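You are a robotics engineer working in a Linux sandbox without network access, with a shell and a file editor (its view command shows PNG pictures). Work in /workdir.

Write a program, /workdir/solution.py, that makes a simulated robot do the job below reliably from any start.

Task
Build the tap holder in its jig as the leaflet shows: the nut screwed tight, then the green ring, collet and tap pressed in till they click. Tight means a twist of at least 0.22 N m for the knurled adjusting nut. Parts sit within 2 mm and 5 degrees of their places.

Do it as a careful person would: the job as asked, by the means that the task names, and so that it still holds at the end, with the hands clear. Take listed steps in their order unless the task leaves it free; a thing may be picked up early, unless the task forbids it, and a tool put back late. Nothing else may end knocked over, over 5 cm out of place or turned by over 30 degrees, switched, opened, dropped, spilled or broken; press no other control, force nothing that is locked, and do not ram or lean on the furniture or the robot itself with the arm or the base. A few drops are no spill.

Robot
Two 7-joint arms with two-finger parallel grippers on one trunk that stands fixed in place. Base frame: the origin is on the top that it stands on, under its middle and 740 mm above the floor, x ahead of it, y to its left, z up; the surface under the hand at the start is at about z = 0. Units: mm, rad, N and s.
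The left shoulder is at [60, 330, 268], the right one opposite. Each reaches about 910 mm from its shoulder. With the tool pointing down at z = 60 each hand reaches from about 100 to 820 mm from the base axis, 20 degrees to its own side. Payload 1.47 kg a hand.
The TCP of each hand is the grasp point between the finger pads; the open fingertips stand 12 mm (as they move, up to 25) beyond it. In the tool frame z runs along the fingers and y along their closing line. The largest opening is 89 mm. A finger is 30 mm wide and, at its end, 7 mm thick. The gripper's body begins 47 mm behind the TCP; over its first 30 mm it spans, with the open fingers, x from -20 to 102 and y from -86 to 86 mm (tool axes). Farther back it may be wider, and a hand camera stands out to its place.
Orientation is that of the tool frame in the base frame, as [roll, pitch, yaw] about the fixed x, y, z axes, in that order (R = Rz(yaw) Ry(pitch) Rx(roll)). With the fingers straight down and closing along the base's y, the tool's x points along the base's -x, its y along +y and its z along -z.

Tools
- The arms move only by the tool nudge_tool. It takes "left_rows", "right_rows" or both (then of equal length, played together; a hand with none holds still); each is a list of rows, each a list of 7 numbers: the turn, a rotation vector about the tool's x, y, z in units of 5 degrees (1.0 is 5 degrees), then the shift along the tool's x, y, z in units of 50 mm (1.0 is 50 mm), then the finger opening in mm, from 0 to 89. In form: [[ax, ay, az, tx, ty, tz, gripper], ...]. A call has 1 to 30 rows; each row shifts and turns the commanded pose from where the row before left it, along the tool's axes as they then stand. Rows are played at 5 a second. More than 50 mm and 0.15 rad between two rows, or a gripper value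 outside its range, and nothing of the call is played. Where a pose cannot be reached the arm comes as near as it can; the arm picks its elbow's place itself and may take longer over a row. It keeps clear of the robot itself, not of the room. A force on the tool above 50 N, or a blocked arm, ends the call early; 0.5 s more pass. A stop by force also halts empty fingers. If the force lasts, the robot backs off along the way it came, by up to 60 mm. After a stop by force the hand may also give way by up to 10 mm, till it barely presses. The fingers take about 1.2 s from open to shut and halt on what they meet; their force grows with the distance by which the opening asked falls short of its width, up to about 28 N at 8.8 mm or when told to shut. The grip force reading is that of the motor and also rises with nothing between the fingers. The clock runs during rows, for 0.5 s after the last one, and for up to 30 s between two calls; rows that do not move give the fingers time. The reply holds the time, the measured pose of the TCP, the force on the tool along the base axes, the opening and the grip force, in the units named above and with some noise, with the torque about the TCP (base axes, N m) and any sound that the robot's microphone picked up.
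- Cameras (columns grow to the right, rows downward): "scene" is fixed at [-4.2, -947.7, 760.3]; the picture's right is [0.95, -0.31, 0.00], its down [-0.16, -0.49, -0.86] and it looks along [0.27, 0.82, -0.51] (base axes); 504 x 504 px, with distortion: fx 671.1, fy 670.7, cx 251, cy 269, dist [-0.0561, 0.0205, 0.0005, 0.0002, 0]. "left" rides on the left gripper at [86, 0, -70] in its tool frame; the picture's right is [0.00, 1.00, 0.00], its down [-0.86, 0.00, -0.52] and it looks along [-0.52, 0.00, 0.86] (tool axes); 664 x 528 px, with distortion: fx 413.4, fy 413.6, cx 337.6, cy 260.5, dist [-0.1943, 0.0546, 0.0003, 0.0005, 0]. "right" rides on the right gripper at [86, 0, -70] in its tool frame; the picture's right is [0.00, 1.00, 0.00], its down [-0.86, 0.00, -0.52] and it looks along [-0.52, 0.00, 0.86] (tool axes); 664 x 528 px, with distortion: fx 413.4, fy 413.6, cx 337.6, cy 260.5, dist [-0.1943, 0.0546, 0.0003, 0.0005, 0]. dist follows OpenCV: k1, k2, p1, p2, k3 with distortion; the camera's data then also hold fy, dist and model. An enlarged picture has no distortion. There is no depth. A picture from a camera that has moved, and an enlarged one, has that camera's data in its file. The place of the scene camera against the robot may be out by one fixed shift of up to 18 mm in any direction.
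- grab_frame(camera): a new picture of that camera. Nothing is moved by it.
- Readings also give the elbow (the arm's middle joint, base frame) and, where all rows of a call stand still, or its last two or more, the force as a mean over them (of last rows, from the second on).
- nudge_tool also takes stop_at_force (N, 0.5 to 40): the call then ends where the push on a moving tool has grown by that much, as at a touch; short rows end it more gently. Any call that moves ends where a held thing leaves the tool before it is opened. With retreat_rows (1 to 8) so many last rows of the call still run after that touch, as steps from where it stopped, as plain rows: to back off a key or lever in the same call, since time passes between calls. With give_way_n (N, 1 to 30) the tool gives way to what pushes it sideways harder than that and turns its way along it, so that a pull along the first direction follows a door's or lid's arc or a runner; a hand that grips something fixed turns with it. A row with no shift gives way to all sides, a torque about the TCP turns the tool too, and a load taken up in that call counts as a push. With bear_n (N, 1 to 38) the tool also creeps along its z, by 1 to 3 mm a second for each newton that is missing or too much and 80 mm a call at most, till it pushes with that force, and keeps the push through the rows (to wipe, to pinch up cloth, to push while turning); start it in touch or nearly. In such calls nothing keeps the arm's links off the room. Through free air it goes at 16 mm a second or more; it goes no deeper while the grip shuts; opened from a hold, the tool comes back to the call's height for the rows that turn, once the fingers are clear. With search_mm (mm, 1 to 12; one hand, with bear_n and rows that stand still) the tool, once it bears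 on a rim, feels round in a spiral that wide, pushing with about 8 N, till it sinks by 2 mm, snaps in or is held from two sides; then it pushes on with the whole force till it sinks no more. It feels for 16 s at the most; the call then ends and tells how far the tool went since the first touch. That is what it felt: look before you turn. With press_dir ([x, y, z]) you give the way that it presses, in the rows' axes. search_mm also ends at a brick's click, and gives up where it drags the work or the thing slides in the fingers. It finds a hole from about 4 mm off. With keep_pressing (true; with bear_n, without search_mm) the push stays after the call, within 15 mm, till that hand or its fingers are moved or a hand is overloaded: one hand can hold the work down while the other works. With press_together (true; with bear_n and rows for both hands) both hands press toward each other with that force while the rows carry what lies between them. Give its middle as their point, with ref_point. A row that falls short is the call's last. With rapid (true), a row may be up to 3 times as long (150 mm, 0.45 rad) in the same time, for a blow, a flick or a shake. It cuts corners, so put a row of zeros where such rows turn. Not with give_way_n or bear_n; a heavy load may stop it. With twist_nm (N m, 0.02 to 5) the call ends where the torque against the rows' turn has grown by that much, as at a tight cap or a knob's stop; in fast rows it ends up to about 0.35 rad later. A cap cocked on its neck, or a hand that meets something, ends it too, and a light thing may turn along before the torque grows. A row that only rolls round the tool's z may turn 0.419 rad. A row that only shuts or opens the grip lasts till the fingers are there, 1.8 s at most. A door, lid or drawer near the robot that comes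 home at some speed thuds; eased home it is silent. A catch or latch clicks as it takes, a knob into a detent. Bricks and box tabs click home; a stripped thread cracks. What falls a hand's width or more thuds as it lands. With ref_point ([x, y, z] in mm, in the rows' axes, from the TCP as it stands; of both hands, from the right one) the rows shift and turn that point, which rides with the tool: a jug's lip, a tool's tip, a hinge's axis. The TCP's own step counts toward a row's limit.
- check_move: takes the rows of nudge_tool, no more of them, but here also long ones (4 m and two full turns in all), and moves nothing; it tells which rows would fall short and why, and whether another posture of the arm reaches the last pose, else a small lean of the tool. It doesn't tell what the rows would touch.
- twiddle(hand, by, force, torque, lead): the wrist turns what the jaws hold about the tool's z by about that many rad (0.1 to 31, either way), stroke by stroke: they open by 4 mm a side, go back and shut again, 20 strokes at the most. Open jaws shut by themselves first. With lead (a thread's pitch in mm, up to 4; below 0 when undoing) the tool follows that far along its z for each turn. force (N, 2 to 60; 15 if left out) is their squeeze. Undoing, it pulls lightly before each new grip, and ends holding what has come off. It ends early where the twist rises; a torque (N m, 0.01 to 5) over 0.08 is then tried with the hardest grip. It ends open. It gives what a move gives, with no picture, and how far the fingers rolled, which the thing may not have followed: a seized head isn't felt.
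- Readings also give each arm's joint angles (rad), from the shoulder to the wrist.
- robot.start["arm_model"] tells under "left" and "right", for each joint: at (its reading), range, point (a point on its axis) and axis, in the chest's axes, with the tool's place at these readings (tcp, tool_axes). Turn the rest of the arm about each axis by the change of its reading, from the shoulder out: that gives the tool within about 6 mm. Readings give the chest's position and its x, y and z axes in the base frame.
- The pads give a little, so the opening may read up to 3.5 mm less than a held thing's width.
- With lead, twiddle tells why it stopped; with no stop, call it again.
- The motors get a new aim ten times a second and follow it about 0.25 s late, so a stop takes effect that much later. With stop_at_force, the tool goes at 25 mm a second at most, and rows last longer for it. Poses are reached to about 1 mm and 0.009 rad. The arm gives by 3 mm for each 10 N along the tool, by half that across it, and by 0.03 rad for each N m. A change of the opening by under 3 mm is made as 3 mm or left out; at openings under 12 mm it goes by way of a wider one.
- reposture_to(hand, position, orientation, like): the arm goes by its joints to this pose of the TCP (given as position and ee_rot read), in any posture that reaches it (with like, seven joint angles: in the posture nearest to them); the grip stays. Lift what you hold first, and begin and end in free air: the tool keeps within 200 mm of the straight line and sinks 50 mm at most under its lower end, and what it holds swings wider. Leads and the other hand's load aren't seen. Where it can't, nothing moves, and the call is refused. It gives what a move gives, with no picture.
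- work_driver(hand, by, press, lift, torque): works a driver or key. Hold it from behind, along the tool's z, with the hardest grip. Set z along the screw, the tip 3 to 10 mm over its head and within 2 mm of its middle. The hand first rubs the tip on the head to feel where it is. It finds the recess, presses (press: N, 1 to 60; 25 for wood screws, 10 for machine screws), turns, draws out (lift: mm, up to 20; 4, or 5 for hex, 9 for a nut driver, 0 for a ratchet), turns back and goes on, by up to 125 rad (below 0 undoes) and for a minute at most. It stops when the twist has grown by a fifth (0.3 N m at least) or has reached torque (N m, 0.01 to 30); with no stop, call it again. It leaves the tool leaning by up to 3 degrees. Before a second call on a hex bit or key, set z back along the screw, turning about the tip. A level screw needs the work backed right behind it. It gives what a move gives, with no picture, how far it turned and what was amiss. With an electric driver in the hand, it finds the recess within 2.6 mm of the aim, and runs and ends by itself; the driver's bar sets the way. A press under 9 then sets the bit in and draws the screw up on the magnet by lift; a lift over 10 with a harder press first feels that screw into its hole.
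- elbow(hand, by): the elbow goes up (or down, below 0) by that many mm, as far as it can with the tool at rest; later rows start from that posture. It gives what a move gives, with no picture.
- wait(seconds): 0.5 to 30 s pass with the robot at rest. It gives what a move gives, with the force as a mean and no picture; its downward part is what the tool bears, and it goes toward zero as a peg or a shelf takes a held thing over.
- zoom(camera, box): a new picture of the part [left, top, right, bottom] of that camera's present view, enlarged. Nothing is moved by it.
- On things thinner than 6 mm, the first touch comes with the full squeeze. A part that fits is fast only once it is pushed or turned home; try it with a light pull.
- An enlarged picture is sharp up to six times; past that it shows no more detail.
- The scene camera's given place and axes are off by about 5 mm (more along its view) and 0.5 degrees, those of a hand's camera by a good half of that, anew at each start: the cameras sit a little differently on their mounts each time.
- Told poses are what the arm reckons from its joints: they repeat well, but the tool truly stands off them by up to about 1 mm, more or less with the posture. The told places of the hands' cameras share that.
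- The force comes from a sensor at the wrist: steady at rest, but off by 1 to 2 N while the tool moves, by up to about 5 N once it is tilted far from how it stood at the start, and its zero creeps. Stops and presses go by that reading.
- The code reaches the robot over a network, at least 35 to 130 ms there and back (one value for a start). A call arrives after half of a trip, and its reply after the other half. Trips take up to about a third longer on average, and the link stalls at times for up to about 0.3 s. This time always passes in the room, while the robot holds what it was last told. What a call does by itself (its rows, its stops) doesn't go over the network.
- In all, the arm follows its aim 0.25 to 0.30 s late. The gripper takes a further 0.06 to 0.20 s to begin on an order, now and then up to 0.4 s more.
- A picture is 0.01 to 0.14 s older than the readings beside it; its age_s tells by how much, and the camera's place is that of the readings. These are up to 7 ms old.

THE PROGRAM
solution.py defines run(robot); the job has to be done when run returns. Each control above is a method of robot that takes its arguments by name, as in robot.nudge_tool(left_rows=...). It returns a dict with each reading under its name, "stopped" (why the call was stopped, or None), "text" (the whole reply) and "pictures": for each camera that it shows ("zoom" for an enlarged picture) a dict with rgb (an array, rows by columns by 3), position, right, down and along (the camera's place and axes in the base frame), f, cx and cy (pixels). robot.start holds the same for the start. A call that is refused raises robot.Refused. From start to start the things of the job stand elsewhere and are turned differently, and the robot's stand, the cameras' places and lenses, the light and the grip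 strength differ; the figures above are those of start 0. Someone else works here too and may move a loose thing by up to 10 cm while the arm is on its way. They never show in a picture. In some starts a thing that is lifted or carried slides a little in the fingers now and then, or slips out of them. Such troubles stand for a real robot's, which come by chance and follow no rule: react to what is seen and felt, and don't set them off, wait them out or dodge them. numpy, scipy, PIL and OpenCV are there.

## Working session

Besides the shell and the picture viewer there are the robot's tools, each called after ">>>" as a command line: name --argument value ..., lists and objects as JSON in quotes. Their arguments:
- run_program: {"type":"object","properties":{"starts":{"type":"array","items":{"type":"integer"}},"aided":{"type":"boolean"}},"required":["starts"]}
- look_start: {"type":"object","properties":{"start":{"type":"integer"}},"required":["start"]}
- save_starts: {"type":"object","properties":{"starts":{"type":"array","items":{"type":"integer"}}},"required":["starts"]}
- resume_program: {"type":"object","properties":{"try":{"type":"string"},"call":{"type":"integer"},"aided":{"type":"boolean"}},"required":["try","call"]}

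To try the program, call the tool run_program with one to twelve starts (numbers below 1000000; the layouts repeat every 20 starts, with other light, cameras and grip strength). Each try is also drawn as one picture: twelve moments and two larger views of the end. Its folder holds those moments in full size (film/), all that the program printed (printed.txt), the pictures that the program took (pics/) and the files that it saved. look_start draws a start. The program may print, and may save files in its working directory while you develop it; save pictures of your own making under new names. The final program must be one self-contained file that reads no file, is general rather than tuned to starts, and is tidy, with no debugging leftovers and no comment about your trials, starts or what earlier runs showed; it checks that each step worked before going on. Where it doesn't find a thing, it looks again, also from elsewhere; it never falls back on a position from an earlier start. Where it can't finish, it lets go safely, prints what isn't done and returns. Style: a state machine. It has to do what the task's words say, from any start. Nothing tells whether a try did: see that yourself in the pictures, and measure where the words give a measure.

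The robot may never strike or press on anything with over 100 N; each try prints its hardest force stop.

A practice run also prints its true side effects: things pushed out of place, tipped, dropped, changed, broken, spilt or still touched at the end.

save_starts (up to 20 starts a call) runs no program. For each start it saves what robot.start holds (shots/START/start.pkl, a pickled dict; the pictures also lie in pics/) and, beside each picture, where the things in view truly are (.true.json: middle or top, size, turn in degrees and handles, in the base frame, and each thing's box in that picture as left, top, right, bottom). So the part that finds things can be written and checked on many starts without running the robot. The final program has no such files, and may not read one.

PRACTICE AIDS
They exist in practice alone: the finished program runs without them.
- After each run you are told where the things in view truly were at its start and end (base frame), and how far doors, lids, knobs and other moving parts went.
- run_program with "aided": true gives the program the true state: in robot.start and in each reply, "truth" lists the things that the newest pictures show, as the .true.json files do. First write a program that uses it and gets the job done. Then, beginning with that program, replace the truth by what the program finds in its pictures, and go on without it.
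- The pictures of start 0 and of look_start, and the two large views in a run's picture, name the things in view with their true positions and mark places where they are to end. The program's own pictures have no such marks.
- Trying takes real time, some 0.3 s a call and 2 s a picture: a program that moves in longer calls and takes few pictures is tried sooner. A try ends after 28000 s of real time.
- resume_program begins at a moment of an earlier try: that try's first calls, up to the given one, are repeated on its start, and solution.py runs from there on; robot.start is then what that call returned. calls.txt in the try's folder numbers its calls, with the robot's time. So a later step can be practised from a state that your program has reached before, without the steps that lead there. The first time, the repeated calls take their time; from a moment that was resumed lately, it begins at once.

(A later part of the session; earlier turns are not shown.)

View /workdir/view/a.png

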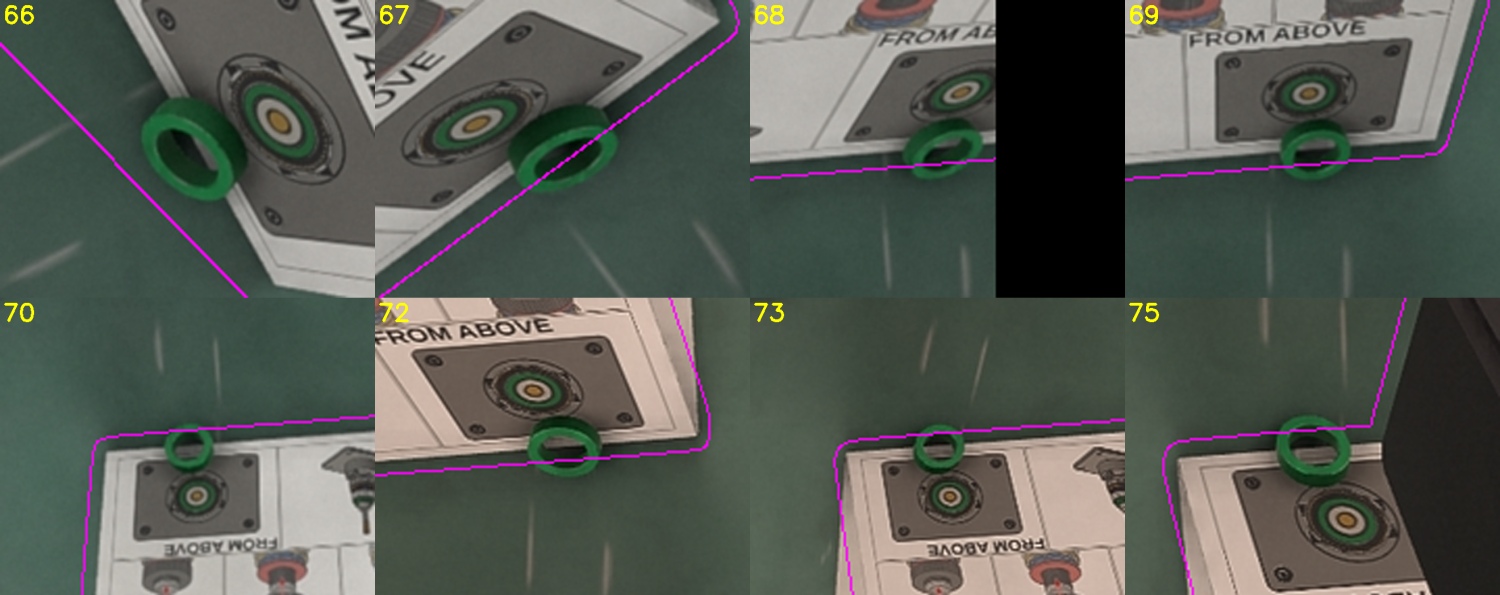

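```bash
cd /workdir && wc -l src/* && cat src/30_vision.py
```

```text
   14 src/00_head.py
  228 src/10_geometry.py
  104 src/20_things.py
  348 src/30_vision.py
  243 src/40_arm.py
  160 src/50_bench.py
  270 src/55_planner.py
  529 src/60_job.py
 1896 total


# ---------------------------------------------------------------- seeing

LENS = frame(np.array([[0, 1, 0], [-0.8563, 0, -0.5165], [-0.5165, 0, 0.8563]]).T, (86, 0, -70))

# Tints as log(red / green) and log(blue / green), taken from grey.
TINTS = {MAT: (-0.24, -0.10), COPPER: (0.38, -0.27), GOLD: (0.22, -0.71), RED: (1.05, -0.07),
         BLUE: (-0.47, 0.54), GREEN: (-0.74, -0.43)}


def tint_and_light(rgb):
    c = np.log(np.asarray(rgb, np.float32) + 6)
    return c[..., ::2] - c[..., 1:2], c.mean(-1)


def ramp(x, zero, one):
    return np.clip((x - zero) / (one - zero), 0, 1)


def gradients(rgb):
    """The edge strength of each pixel, and the same as a complex number at twice the edge's angle."""
    image = cv2.GaussianBlur(np.sqrt(rgb.astype(np.float32) / 255), (0, 0), 0.6)
    slope = (cv2.Sobel(image, -1, 1, 0) + 1j * cv2.Sobel(image, -1, 0, 1)) / 8
    return (abs(slope) ** 2).sum(-1), -(slope ** 2).sum(-1)


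class Camera:
    """A hand's camera: its lens, how it truly sits on its mount, and its colour cast."""

    def __init__(self, picture):
        self.f, self.centre = picture["f"], np.array([picture["cx"], picture["cy"]])
        self.size, self.barrel = np.array(picture["rgb"].shape[1::-1]), picture["dist"][0]
        self.mount = np.eye(4)
        tint, light = tint_and_light(cv2.blur(picture["rgb"], (5, 5)))
        on_mat = tint.mean(-1) < -0.11
        self.grey, self.light = np.median(tint[on_mat], 0) - TINTS[MAT], np.median(light[on_mat])

    def box(self, tool, target, radius):
        if target is None:
            return [0, 0, *self.size.tolist()]
        p = apply(np.linalg.inv(tool @ LENS @ self.mount), target)
        u = p[:2] / p[2]
        half = np.minimum(self.f * radius / p[2] * self.size / self.size[1], self.size / 2)
        middle = np.clip(self.centre + self.f * u * (1 + self.barrel * min(u @ u, 0.6)), half, self.size - half)
        return np.r_[middle - half, middle + half].round().astype(int).tolist()

    def colours(self, rgb):
        """How well each pixel goes with each colour, from 0 to 1."""
        tint, light = tint_and_light(rgb)
        tint, maps = tint - self.grey, {}
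        for colour, pure in TINTS.items():
            strength = np.clip(tint @ pure / np.dot(pure, pure), 0.75, 1.3 if colour == MAT else 1.7)
            miss = np.linalg.norm(tint - strength[..., None] * pure, axis=-1)
            maps[colour] = ramp(miss / (0.05 + 0.16 * np.linalg.norm(pure)), 1.6, 0.8)
        on_mat = maps[MAT] > 0.9
        light = light - (np.median(light[on_mat]) if on_mat.mean() > 0.1 else self.light)
        grey = ramp(np.linalg.norm(tint, axis=-1), 0.28, 0.16) * (1 - maps[MAT])
        maps[PALE] = grey * ramp(light, 0.2, 0.45)
        maps[STEEL] = grey * ramp(light, -1.2, -0.7) * (1 - 0.7 * maps[PALE])
        maps[SHINY] = grey
        maps[DARK] = ramp(light, -0.3, -0.8) * ramp(np.linalg.norm(tint, axis=-1), 0.4, 0.25) * (1 - maps[MAT])
        return np.float32([maps[colour] for colour in sorted(maps)])


class View:
    """One picture from a hand, and what it tells about shapes in given poses."""

    def __init__(self, picture, camera, tool, opening):
        axes = np.array([picture["right"], picture["down"], picture["along"]]).T
        self.told = frame(Rotation.from_matrix(axes).as_matrix(), picture["position"])
        self.camera, self.tool, self.opening, self.rgb = camera, tool, opening, picture["rgb"]
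        self.f, self.centre = picture["f"], np.array([picture["cx"], picture["cy"]])
        self.size = np.array(self.rgb.shape[1::-1])
        strength, edge = gradients(self.rgb)
        self.edge = np.dstack([edge.real, edge.imag]).astype(np.float32)
        self.faint = max(12 * np.median(strength), 4e-5)
        self.fingers = np.zeros(self.rgb.shape[:2], np.float32)
        for block in fingers(opening + 2, opening - 1)[:6]:
            cv2.fillConvexPoly(self.fingers, self.outline(apply(tool, block.corners())), 1)
        self.colours_count = self.edges_count = 1 - self.fingers
        self.streaks_count, self.scaled = False, {}

    @property
    def pose(self):
        return self.told @ self.camera.mount

    @property
    def eye(self):
        return self.pose[:3, 3]

    def project(self, points):
        p = (points - self.eye) @ self.pose[:3, :3]
        return p[..., :2] / np.maximum(p[..., 2:], 5) * self.f + self.centre

    def outline(self, points):
        return cv2.convexHull(self.project(points).clip(-3000, 3000).astype(np.int32))

    def apart_from(self, things, colour):
        """This view, less what could be taken for a part of the colour. On a low flat top of such a colour,
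        the colour counts only where there are edges."""
        known, rims, tops = np.zeros((3, *self.fingers.shape), np.float32)
        for thing in things:
            band = 3 + int((2 + 0.02 * thing.shape.size) * self.f / np.linalg.norm(thing.centre - self.eye))
            for solid in thing.shape.solids:
                if colour in (solid.colour, SHINY) or thing.shape in (LEAFLET, TRUNK):
                    points = apply(thing.pose, np.vstack(list(solid.surface(12.0))))
                    outline, low = self.outline(points), points[:, 2].max() < 10.1
                    cv2.fillConvexPoly(tops if low else known, outline, 1)
                    cv2.polylines(rims if low else known, [outline], True, 1, band)
        view = copy(self)
        view.edges_count, view.scaled = self.edges_count * (1 - known) * (1 - rims), {}
        busy = cv2.GaussianBlur(np.linalg.norm(self.edge, axis=-1) * view.edges_count, (0, 0), 5)
        view.colours_count = self.colours_count * (1 - known) * np.where(tops + rims, ramp(busy, 2e-4, 1.2e-3), 1)
        return view

    def with_streaks(self):
        """This view, with polished steel told by its streaks; close up, it mirrors the mat as much as it is grey."""
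        view = copy(self)
        view.streaks_count, view.scaled = True, {}
        return view

    def bearings(self, points, tangents):
        """The directions of edges in the picture, as complex numbers."""
        return unit(self.project(points + 0.01 * tangents) - self.project(points)) @ (1, 1j)

    def shows(self, points, screens=()):
        """Whether each point is in the picture, and neither behind a finger nor behind one of the screens."""
        pixel = self.project(points)
        column, row = pixel.clip(0, self.size - 1).astype(int).T
        past_fingers = (abs(apply(np.linalg.inv(self.tool), points)[:, 1]) < self.opening / 2 + 0.3) | (
            self.fingers[row, column] == 0)
        shown = ((pixel > 3) & (pixel < self.size - 4)).all(1) & past_fingers
        for thing in screens:
            shown[shown] = ~thing.hides(points[shown], self.eye)
        return shown

    def maps(self, grain, place):
        """The picture's scale, edge directions and colours, coarse enough for errors of `grain` at the place."""
        depth = max((place - self.eye) @ self.pose[:3, 2], 50)
        level_of_detail = min(round(3 * np.log2(2.5 / grain * depth / self.f)), 0)
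        if level_of_detail not in self.scaled:
            scale = 2 ** (level_of_detail / 3)
            rgb = cv2.resize(self.rgb, None, fx=scale, fy=scale, interpolation=cv2.INTER_AREA)
            colours_count, edges_count = (cv2.resize(mask, rgb.shape[1::-1], interpolation=cv2.INTER_NEAREST)
                                          for mask in (self.colours_count, self.edges_count))
            colours, (strength, edge) = self.camera.colours(rgb), gradients(rgb)
            if self.streaks_count:
                busy = ramp(cv2.GaussianBlur(strength, (0, 0), 2), 2e-4, 1.5e-3)
                colours[SHINY] = np.maximum(0.4 * colours[SHINY], busy * (0.7 + 0.3 * colours[SHINY]))
            strength, real, imag = (cv2.GaussianBlur(a, (0, 0), 1.0) for a in (strength, edge.real, edge.imag))
            directions = np.float32([real, imag] / (strength + 1.2e-4))
            layers = np.vstack([colours * colours_count, directions * edges_count])
            self.scaled[level_of_detail] = scale, np.pad(layers, ((0, 0), (1, 1), (1, 1)))
        return self.scaled[level_of_detail]

    def sampler(self, places, offsets, grain):
        """A function that reads layers of the maps at each offset from each place."""
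        scale, layers = self.maps(grain, places.mean(0))
        rows, columns = layers.shape[1:]
        lens = self.pose[:3, :3] @ np.array([[self.f * scale, 0, 0], [0, self.f * scale, 0],
                                             [*(self.centre + 0.5) * scale + 1, 1]])
        a, b = np.float32((places - self.eye) @ lens).T, np.float32(offsets @ lens).T
        near = 1 / np.maximum(a[2, :, None] + b[2], 5)
        column = ((a[0, :, None] + b[0]) * near).clip(0, columns - 1).astype(np.int32)
        row = ((a[1, :, None] + b[1]) * near).clip(0, rows - 1).astype(np.int32)
        at = row * columns + column
        return lambda layer, which: layers.take(at[:, which] + np.int32(layer) * (rows * columns))

    def score(self, shape, attitude, places, grain):
        """How well the picture goes with the shape in this attitude at each of the places."""
        place, R = places.mean(0), attitude[:3, :3]
        eye = (self.eye - place - attitude[:3, 3]) @ R - shape.middle
        bearing = heading(eye) if shape.round else round(heading(eye) * 3) / 3
        marks = shape.marks(0 if shape.round else bearing, round(np.arcsin(unit(eye)[2]) * 12) / 12,
                            1.5 ** round(np.log(np.linalg.norm(eye)) / np.log(1.5)))
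        if shape.round:
            R = R @ turn(Z, bearing)
        points, tangents, patches, colours = marks
        offsets, count = np.vstack([points, patches]) @ R.T + attitude[:3, 3], len(points)
        doubled = self.bearings(place + offsets[:count], tangents @ R.T) ** 2 / count
        read = self.sampler(places, offsets, grain)
        edges = read(-2, slice(count)) @ doubled.real + read(-1, slice(count)) @ doubled.imag
        return edges + 0.4 * read(colours, slice(count, None)).mean(1)

    def tinted(self, colour, places, radius):
        """The share of the picture round each place that has this colour."""
        rows = grid(*[np.linspace(-radius, radius, 7)] * 2, [0]).reshape(7, 7, 3)
        return np.mean([self.sampler(places, row, 2.5)(colour, slice(None)).mean(1) for row in rows], 0)

    def match(self, points, tangents, reach):
        """Looks across each edge of a shape for edges in the picture. Gives, in mm at the point: the
        direction across, the distances to the best few edges, their strengths, and a pixel's size."""
        pixel, across = self.project(points), self.bearings(points, tangents) * 1j
        grain = (points - self.eye) @ self.pose[:3, 2] / self.f
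        steps = span(-1, 1, 0.5 / (reach / grain.mean() + 2.5)) * (reach / grain.mean() + 2.5)
        path = (pixel @ (1, 1j))[:, None] + across[:, None] * steps
        edge = cv2.remap(self.edge, np.float32(path.real), np.float32(path.imag), cv2.INTER_CUBIC) @ (1, 1j)
        along = np.maximum((edge * -across[:, None].conj() ** 2).real, 0)
        power = along ** 3 / (abs(edge) ** 2 + 1e-18)
        before, here, after = power[:, :-2], power[:, 1:-1], power[:, 2:]
        peaks = np.where((here >= before) & (here > after), here / (here + self.faint), 0)
        exact = steps[1:-1] + (steps[1] - steps[0]) * np.clip(
            (after - before) / (4 * here - 2 * before - 2 * after + 1e-12), -0.5, 0.5)
        best = np.argsort(-peaks * np.exp(-(steps[1:-1] / steps[-1]) ** 2), 1)[:, :6]
        normal = np.c_[across.real, across.imag]
        inward = np.c_[normal, -(normal * (pixel - self.centre)).sum(1) / self.f] @ self.pose[:3, :3].T
        return inward, np.take_along_axis(exact, best, 1) * grain[:, None], np.take_along_axis(peaks, best, 1), grain


@dataclass(eq=False)
class Thing:
    """A shape in a pose, and how well the pictures went with that."""
    shape: Shape
    pose: np.ndarray
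    outline: float = 0.0
    colour: float = 0.0

    @property
    def quality(self):
        return lead_over_chance(self) + 0.4 * self.colour

    @property
    def centre(self):
        return apply(self.pose, self.shape.middle)

    @property
    def axis(self):
        return self.pose[:3, 2]

    def cloud(self, step):
        return apply(self.pose, self.shape.cloud(step))

    def hides(self, points, eye):
        own = np.linalg.inv(self.pose)
        return self.shape.hides(apply(own, points), apply(own, eye))


def search(views, shape, attitudes, places, grain):
    """For each attitude and each cell of the places, the pose that goes best with the views, after its score."""
    if not len(places):
        return
    cell = 0.3 * min(np.linalg.norm(view.eye - places.mean(0)) for view in views)
    cells = np.unique(((places - places.min(0)) // cell) @ (1, 100, 10000), return_inverse=True)[1]
    for spots in (places[cells == i] for i in range(cells.max() + 1)):
        shown = np.array([view.shows(spots + attitudes[0][:3, 3]) for view in views])
        for attitude in attitudes if shown.any() else ():
            score = sum(view.score(shape, attitude, spots, grain) * s for view, s in zip(views, shown) if s.any())
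            score = score / (shown.sum(0) + 0.3)
            yield score.max(), shifted(attitude, spots[score.argmax()])


def best_few(shape, scored, count):
    """The poses with the best scores, of those that differ from each other."""
    poses, probes = [], np.array([[0, 0, 0], [0, 0, shape.size], [shape.size / 2 * (not shape.round), 0, 0]])
    for _, pose in sorted(scored, key=lambda s: -s[0])[:400]:
        if all(abs(apply(pose, probes) - apply(other, probes)).max() > shape.size * 0.3 for other in poses):
            poses.append(pose)
    return poses[:count]


def showing(views, place):
    return [view for view in views if view.shows(place[None])[0]]


def nudged(origin, axes, change):
    return shifted(about(origin, turn(axes @ change[3:], 1.0)), axes @ change[:3])


def align(views, shape, pose, spread, reach, axes=np.eye(3), pivot=None, screens=()):
    """Fits the shape's edges to those in the views. `spread` tells how far the pose may be out, in three
    shifts along the axes and three turns round the pivot, which is a point of the shape or else its middle."""
    thing, total = Thing(shape, pose), np.zeros(6)
    for stage in (1.0, 0.6, 0.3):
        parts, outlines = [], []
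        origin = thing.centre if pivot is None else apply(thing.pose, pivot)
        for view in views:
            points, tangents = shape.edges(apply(np.linalg.inv(thing.pose), view.eye), 300)
            worth = np.where(abs(tangents[:, 2]) > 0.9, shape.stoutness, 1)
            points, tangents = apply(thing.pose, points), tangents @ thing.pose[:3, :3].T
            shown = view.shows(points, screens)
            outlines.append(max(worth[shown].sum(), 0.6 * worth.sum()))
            if shown.sum() > 10:
                inward, gaps, strengths, grain = view.match(points[shown], tangents[shown], reach * stage)
                levers = np.c_[inward @ axes, np.cross(points[shown] - origin, inward) @ axes]
                fine = np.maximum(0.7 * grain, shape.rough + 0.09 * (len(views) > 1))
                parts.append((levers * spread, gaps, strengths, fine, worth[shown]))
        if not parts:
            return thing
        rows, gaps, strengths, fine, worth = map(np.concatenate, zip(*parts))
        change = np.zeros(6)
        for share in np.linspace(0.6, 0.25 if stage > 0.5 else 0.0, 6):
            width = np.maximum(reach * stage * share, fine)
            pull = strengths * np.exp(-0.5 * ((gaps - (rows @ change)[:, None]) / width[:, None]) ** 2)
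            weight = pull.sum(1) / (pull.sum(1) + 0.25) / width ** 2 / 4
            wanted = (pull * gaps).sum(1) / (pull.sum(1) + 1e-9)
            change = np.linalg.solve(rows.T @ (rows * weight[:, None]) + np.eye(6),
                                     rows.T @ (weight * wanted) - total)
        total += change
        pull = strengths * np.exp(-0.5 * ((gaps - (rows @ change)[:, None]) / (1.5 * fine[:, None])) ** 2)
        thing = Thing(shape, nudged(origin, axes, change * spread) @ thing.pose,
                      pull.max(1) @ worth / sum(outlines))
    thing.colour = np.mean([colour_share(view, thing, screens) for view in views])
    return thing


def colour_share(view, thing, screens):
    """How well the thing's faces have their colours in the view."""
    points, colours = thing.shape.patches(apply(np.linalg.inv(thing.pose), view.eye), 80)
    points = apply(thing.pose, points)
    shown = view.shows(points, screens)
    if not shown.any():
        return 0.0
    place = thing.centre[None]
    return view.sampler(place, points[shown] - place, 1.0)(colours[shown], slice(None)).mean()


def lead_over_chance(thing):
    """How much more of a thing's outline shows than chance would give; bare steel is easily mistaken."""
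    steel = {TAP.shape: 0.36, COLLET.shape: 0.52, DRIVE_RING.shape: 0.33 + 0.27 * ramp(abs(thing.axis[2]), 0.99, 0.8)}
    return thing.outline - steel.get(thing.shape, 0.42)


def is_sure(thing):
    return thing is not None and lead_over_chance(thing) > 0 and thing.colour > (0.2 if thing.outline > 0.55 else 0.35)


def fit_mount(views, thing):
    """Sets the camera's mount so that its views agree on where a level thing stands; gives the thing."""
    probes, seen = some(12, thing.shape.cloud(10.0))[0], {}
    for view in views:
        fit = align([view], thing.shape, thing.pose, [8, 8, 4, 0.01, 0.01, 0.05], 12)
        fit = align([view], thing.shape, fit.pose, [2, 2, 3, 0.01, 0.01, 0.02], 3)
        if is_sure(fit):
            seen[view] = view.project(apply(fit.pose, probes))
    if len(seen) < 4:
        return None

    def placed(change):
        views[0].camera.mount = nudged(np.zeros(3), np.eye(3), change[:6] * np.repeat([2.5, 0.005], 3))
        return Thing(thing.shape, thing.pose @ flat(*change[6:8], 0, change[8]))

    def misfit(change):
        points = apply(placed(change).pose, probes)
        return np.r_[change[:6], np.ravel([(view.project(points) - pixels) / view.f / 0.006
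                                           for view, pixels in seen.items()])]

    return placed(least_squares(misfit, np.zeros(9), loss="soft_l1").x)
```

```bash
cd /workdir && cat src/50_bench.py
```

```text
# ---------------------------------------------------------------- the bench

TABLE = np.array([400.0, 0, 0])

# How far a pose may be out, in three shifts and three turns.
ROUGH = np.array([3, 3, 3, 0.15, 0.15, 0.15])
CLOSE = np.array([2, 2, 0.7, 0.02, 0.02, 0.02])
SLIDING = np.array([10, 10, 0, 0, 0, 0.1])


def attitudes_of(kind, lean, grain):
    """The ways in which a part may rest at this lean, with its mark at the origin; and the mark's height."""
    R = turn(Y, deg(lean))
    count = 1 + int(np.sin(deg(lean)) * np.pi * kind.shape.size / grain / (3.2 if kind.is_ring else 2))
    turned = turn(Z, np.arange(count) * 2 * np.pi / count) @ R
    return frame(turned, -turned @ Z * kind.mark), -((kind.shape.cloud(4.0) - Z * kind.mark) @ R[2]).min()


def best_of(things):
    return max(things, key=lambda thing: thing.quality, default=None)


class Bench:
    """What is known of the things on the table."""

    def __init__(self):
        self.furniture = {TRUNK: Thing(TRUNK, np.eye(4))}
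        self.loose, self.built, self.false_leads, self.bumps = [], [], [], []

    @property
    def middle(self):
        """The middle of the table, where the jig is bolted to it."""
        return self.furniture[JIG].pose[:3, 3] if JIG in self.furniture else TABLE

    def things(self, but=None):
        return [thing for thing in (*self.furniture.values(), *self.loose, *self.built) if thing is not but]

    def near(self, place, radius, but=None):
        return [thing for thing in self.things(but)
                if np.linalg.norm((thing.cloud(12.0) - place)[:, :2], axis=1).min() < radius]

    def cloud(self, step, but=None):
        return np.vstack([thing.cloud(step) for thing in self.things(but)])

    def sightings(self, kind):
        return [thing for thing in self.loose if thing.shape is kind.shape]

    def place_furniture(self, views, shape, look, yaws, reach, grain):
        """Finds a piece of furniture: where it last stood, or else anywhere by the way it looks at first."""
        def fitted(model, pose):
            return best_of(align([view], model, pose, SLIDING, grain * 1.3)
                           for view in showing(views, apply(pose, model.middle)) or views)

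        best = fitted(shape, self.furniture[shape].pose) if shape in self.furniture else None
        if not is_sure(best):
            places = TABLE + grid(span(*reach, grain), span(-480, 480, grain), [0])
            places = places[np.any([view.shows(places) & (view.tinted(MAT, places, 30) < 0.3) for view in views], 0)]
            scored = search(views, look, [flat(0, 0, 0, yaw) for yaw in yaws], places, grain)
            best = best_of(fitted(look, pose) for pose in best_few(look, scored, 6))
        if is_sure(best):
            self.furniture[shape] = Thing(shape, best.pose, best.outline, best.colour)

    def find_furniture(self, overhead, ahead):
        self.place_furniture(ahead, LEAFLET, LEAFLET, span(-2.7, -0.45, 0.05), (0, 380), 9)
        if JIG not in self.furniture:
            self.place_furniture(overhead, JIG, JIG, span(-np.pi / 2, np.pi / 2, 0.13)[1:], (-280, 200), 5)
        for each in BOARDS:
            self.place_furniture(overhead, each.bare, each.full, span(-np.pi, np.pi, 0.1)[1:], (-280, 200), 7)
        return len(self.furniture) == 3 + len(BOARDS)

    def ground(self, around, reach, grain, but=None):
        """The places round a point on which a part may rest."""
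        places = around * (1, 1, 0) + grid(span(-reach[0], reach[0], grain), span(-reach[1], reach[1], grain), [0])
        cloud, levels = self.cloud(8.0, but), [places]
        for height in (10, 20, 38):
            support = KDTree(cloud[abs(cloud[:, 2] - height) < 1.5] * (1, 1, 0))
            levels.append(places[support.query(places, distance_upper_bound=10)[0] < 10] + Z * height)
        on_axis = places[np.linalg.norm(places - self.middle, axis=1) < 7]
        return np.vstack(levels + [on_axis + Z * height for height in span(15, 125, grain)])

    def clashes(self, thing, others):
        """Whether the thing would take up the room of the table or of one of the others."""
        core = apply(thing.pose, thing.shape.core())
        inside = core[:, 2] < -1
        for other in others:
            if np.linalg.norm(other.centre - thing.centre) < 0.7 * (other.shape.size + thing.shape.size):
                inside |= other.shape.contains(apply(np.linalg.inv(other.pose), core))
        return inside.mean() > 0.25

    def candidates(self, kind, views, ground, grain, others):
        """The poses on the ground that go best with the views, each after its score."""
        scored = []
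        for lean in kind.leans:
            attitudes, height = attitudes_of(kind, lean, grain)
            places = ground + Z * height
            places = places[np.any([view.tinted(kind.colour, places, 0.35 * kind.width) > 0.15 for view in views], 0)]
            unlikely = 0.15 * ramp(lean, 30, 60) if kind.is_ring else 0
            scored += [(score - unlikely, pose) for score, pose in search(views, kind.shape, attitudes, places, grain)]
        scored.sort(key=lambda s: -s[0])
        return list(islice((s for s in scored if not self.clashes(Thing(kind.shape, s[1]), others)), 150))

    def is_new(self, kind, place):
        return all(np.linalg.norm((place - thing.centre)[:2]) > 30 for thing in self.sightings(kind))

    def at_station(self, kind, views):
        """A part of this kind that stands at its place on a board."""
        poses = [self.furniture[each.bare].pose @ flat(*place) for each in BOARDS if each.bare in self.furniture
                 for owner, place in each.stations if owner is kind]
        best = best_of(align(showing(views, pose[:3, 3]), kind.shape, pose, CLOSE, 3.0)
                       for pose in poses if self.is_new(kind, pose[:3, 3]) and self.doubt(pose[:3, 3]) < 0.2)
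        return best if best and best.outline > 0.3 and best.colour > 0.4 else None

    def doubt(self, place):
        """What speaks against a part being at the place: looks there that were in vain, and a far reach."""
        in_vain = sum(np.linalg.norm((place - other)[:2]) < 30 for other in self.false_leads)
        return 0.15 * in_vain + 0.12 * ramp(max(abs(place - self.middle)[:2] - (190, 520)), 0, 60)

    def spot(self, kind, views):
        """The likeliest sign of a part of this kind among what the known things don't account for."""
        def credit(place):
            """A thing that stands out from bare mat is less easily mistaken."""
            mat = max((view.tinted(MAT, place[None], 40)[0] for view in showing(views, place)), default=0)
            return 0.25 * (mat - 0.3) - self.doubt(place)

        others = self.things()
        fresh = [view.apart_from(others, kind.colour) for view in views]
        scored = self.candidates(kind, fresh, self.ground(self.middle - 55 * X, (315, 665), 2.5), 2.5, others)
        things = [(score, Thing(kind.shape, pose)) for score, pose in scored if score > 0.35]
        things = [(score + credit(t.centre), t) for score, t in things if self.is_new(kind, t.centre)]
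        fits = [align(showing(views, apply(pose, kind.shape.middle)), kind.shape, pose, ROUGH, 3.5)
                for pose in best_few(kind.shape, [(score, t.pose) for score, t in things], 12)]
        best = best_of(fit for fit in fits if is_sure(fit) and fit.outline - self.doubt(fit.centre) > 0.55)
        score, lead = max(things, key=lambda s: s[0], default=(0, None))
        return best or (lead if score > (0.35 if kind.colour == SHINY else 0.5) else None)

    def take_stock(self, views, wanted):
        """Notes where those of the wanted parts seem to be whose places aren't known."""
        for find in (self.at_station, self.spot):
            for kind in PLAINEST_FIRST:
                for _ in range(wanted.count(kind) - len(self.sightings(kind))):
                    lead = find(kind, views)
                    self.loose += [lead] if lead else []

    def make_out(self, lead, views, reach):
        """Puts the exact pose of a part in place of the lead, from close views; gives None if it isn't there."""
        kind = KIND_OF[lead.shape]
        others = [thing for thing in self.near(lead.centre, reach + 60, lead)
                  if thing not in self.loose or is_sure(thing)]
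        ground = self.ground(lead.centre, [reach + kind.shape.size / 4] * 2, 2.0, lead)
        scored = self.candidates(kind, [view.with_streaks() for view in views], ground, 2.0, others)
        fits = [align(views, kind.shape, pose, ROUGH, 3.0) for pose in (lead.pose, *best_few(kind.shape, scored, 10))]
        best = max((fit for fit in fits if not self.clashes(fit, others)), default=None,
                   key=lambda fit: fit.quality - 0.004 * np.linalg.norm(fit.centre - lead.centre))
        best = best and align(views, kind.shape, best.pose, ROUGH, 1.5, screens=others)
        if not is_sure(best):
            return None
        self.loose[self.loose.index(lead)] = best
        return best
```

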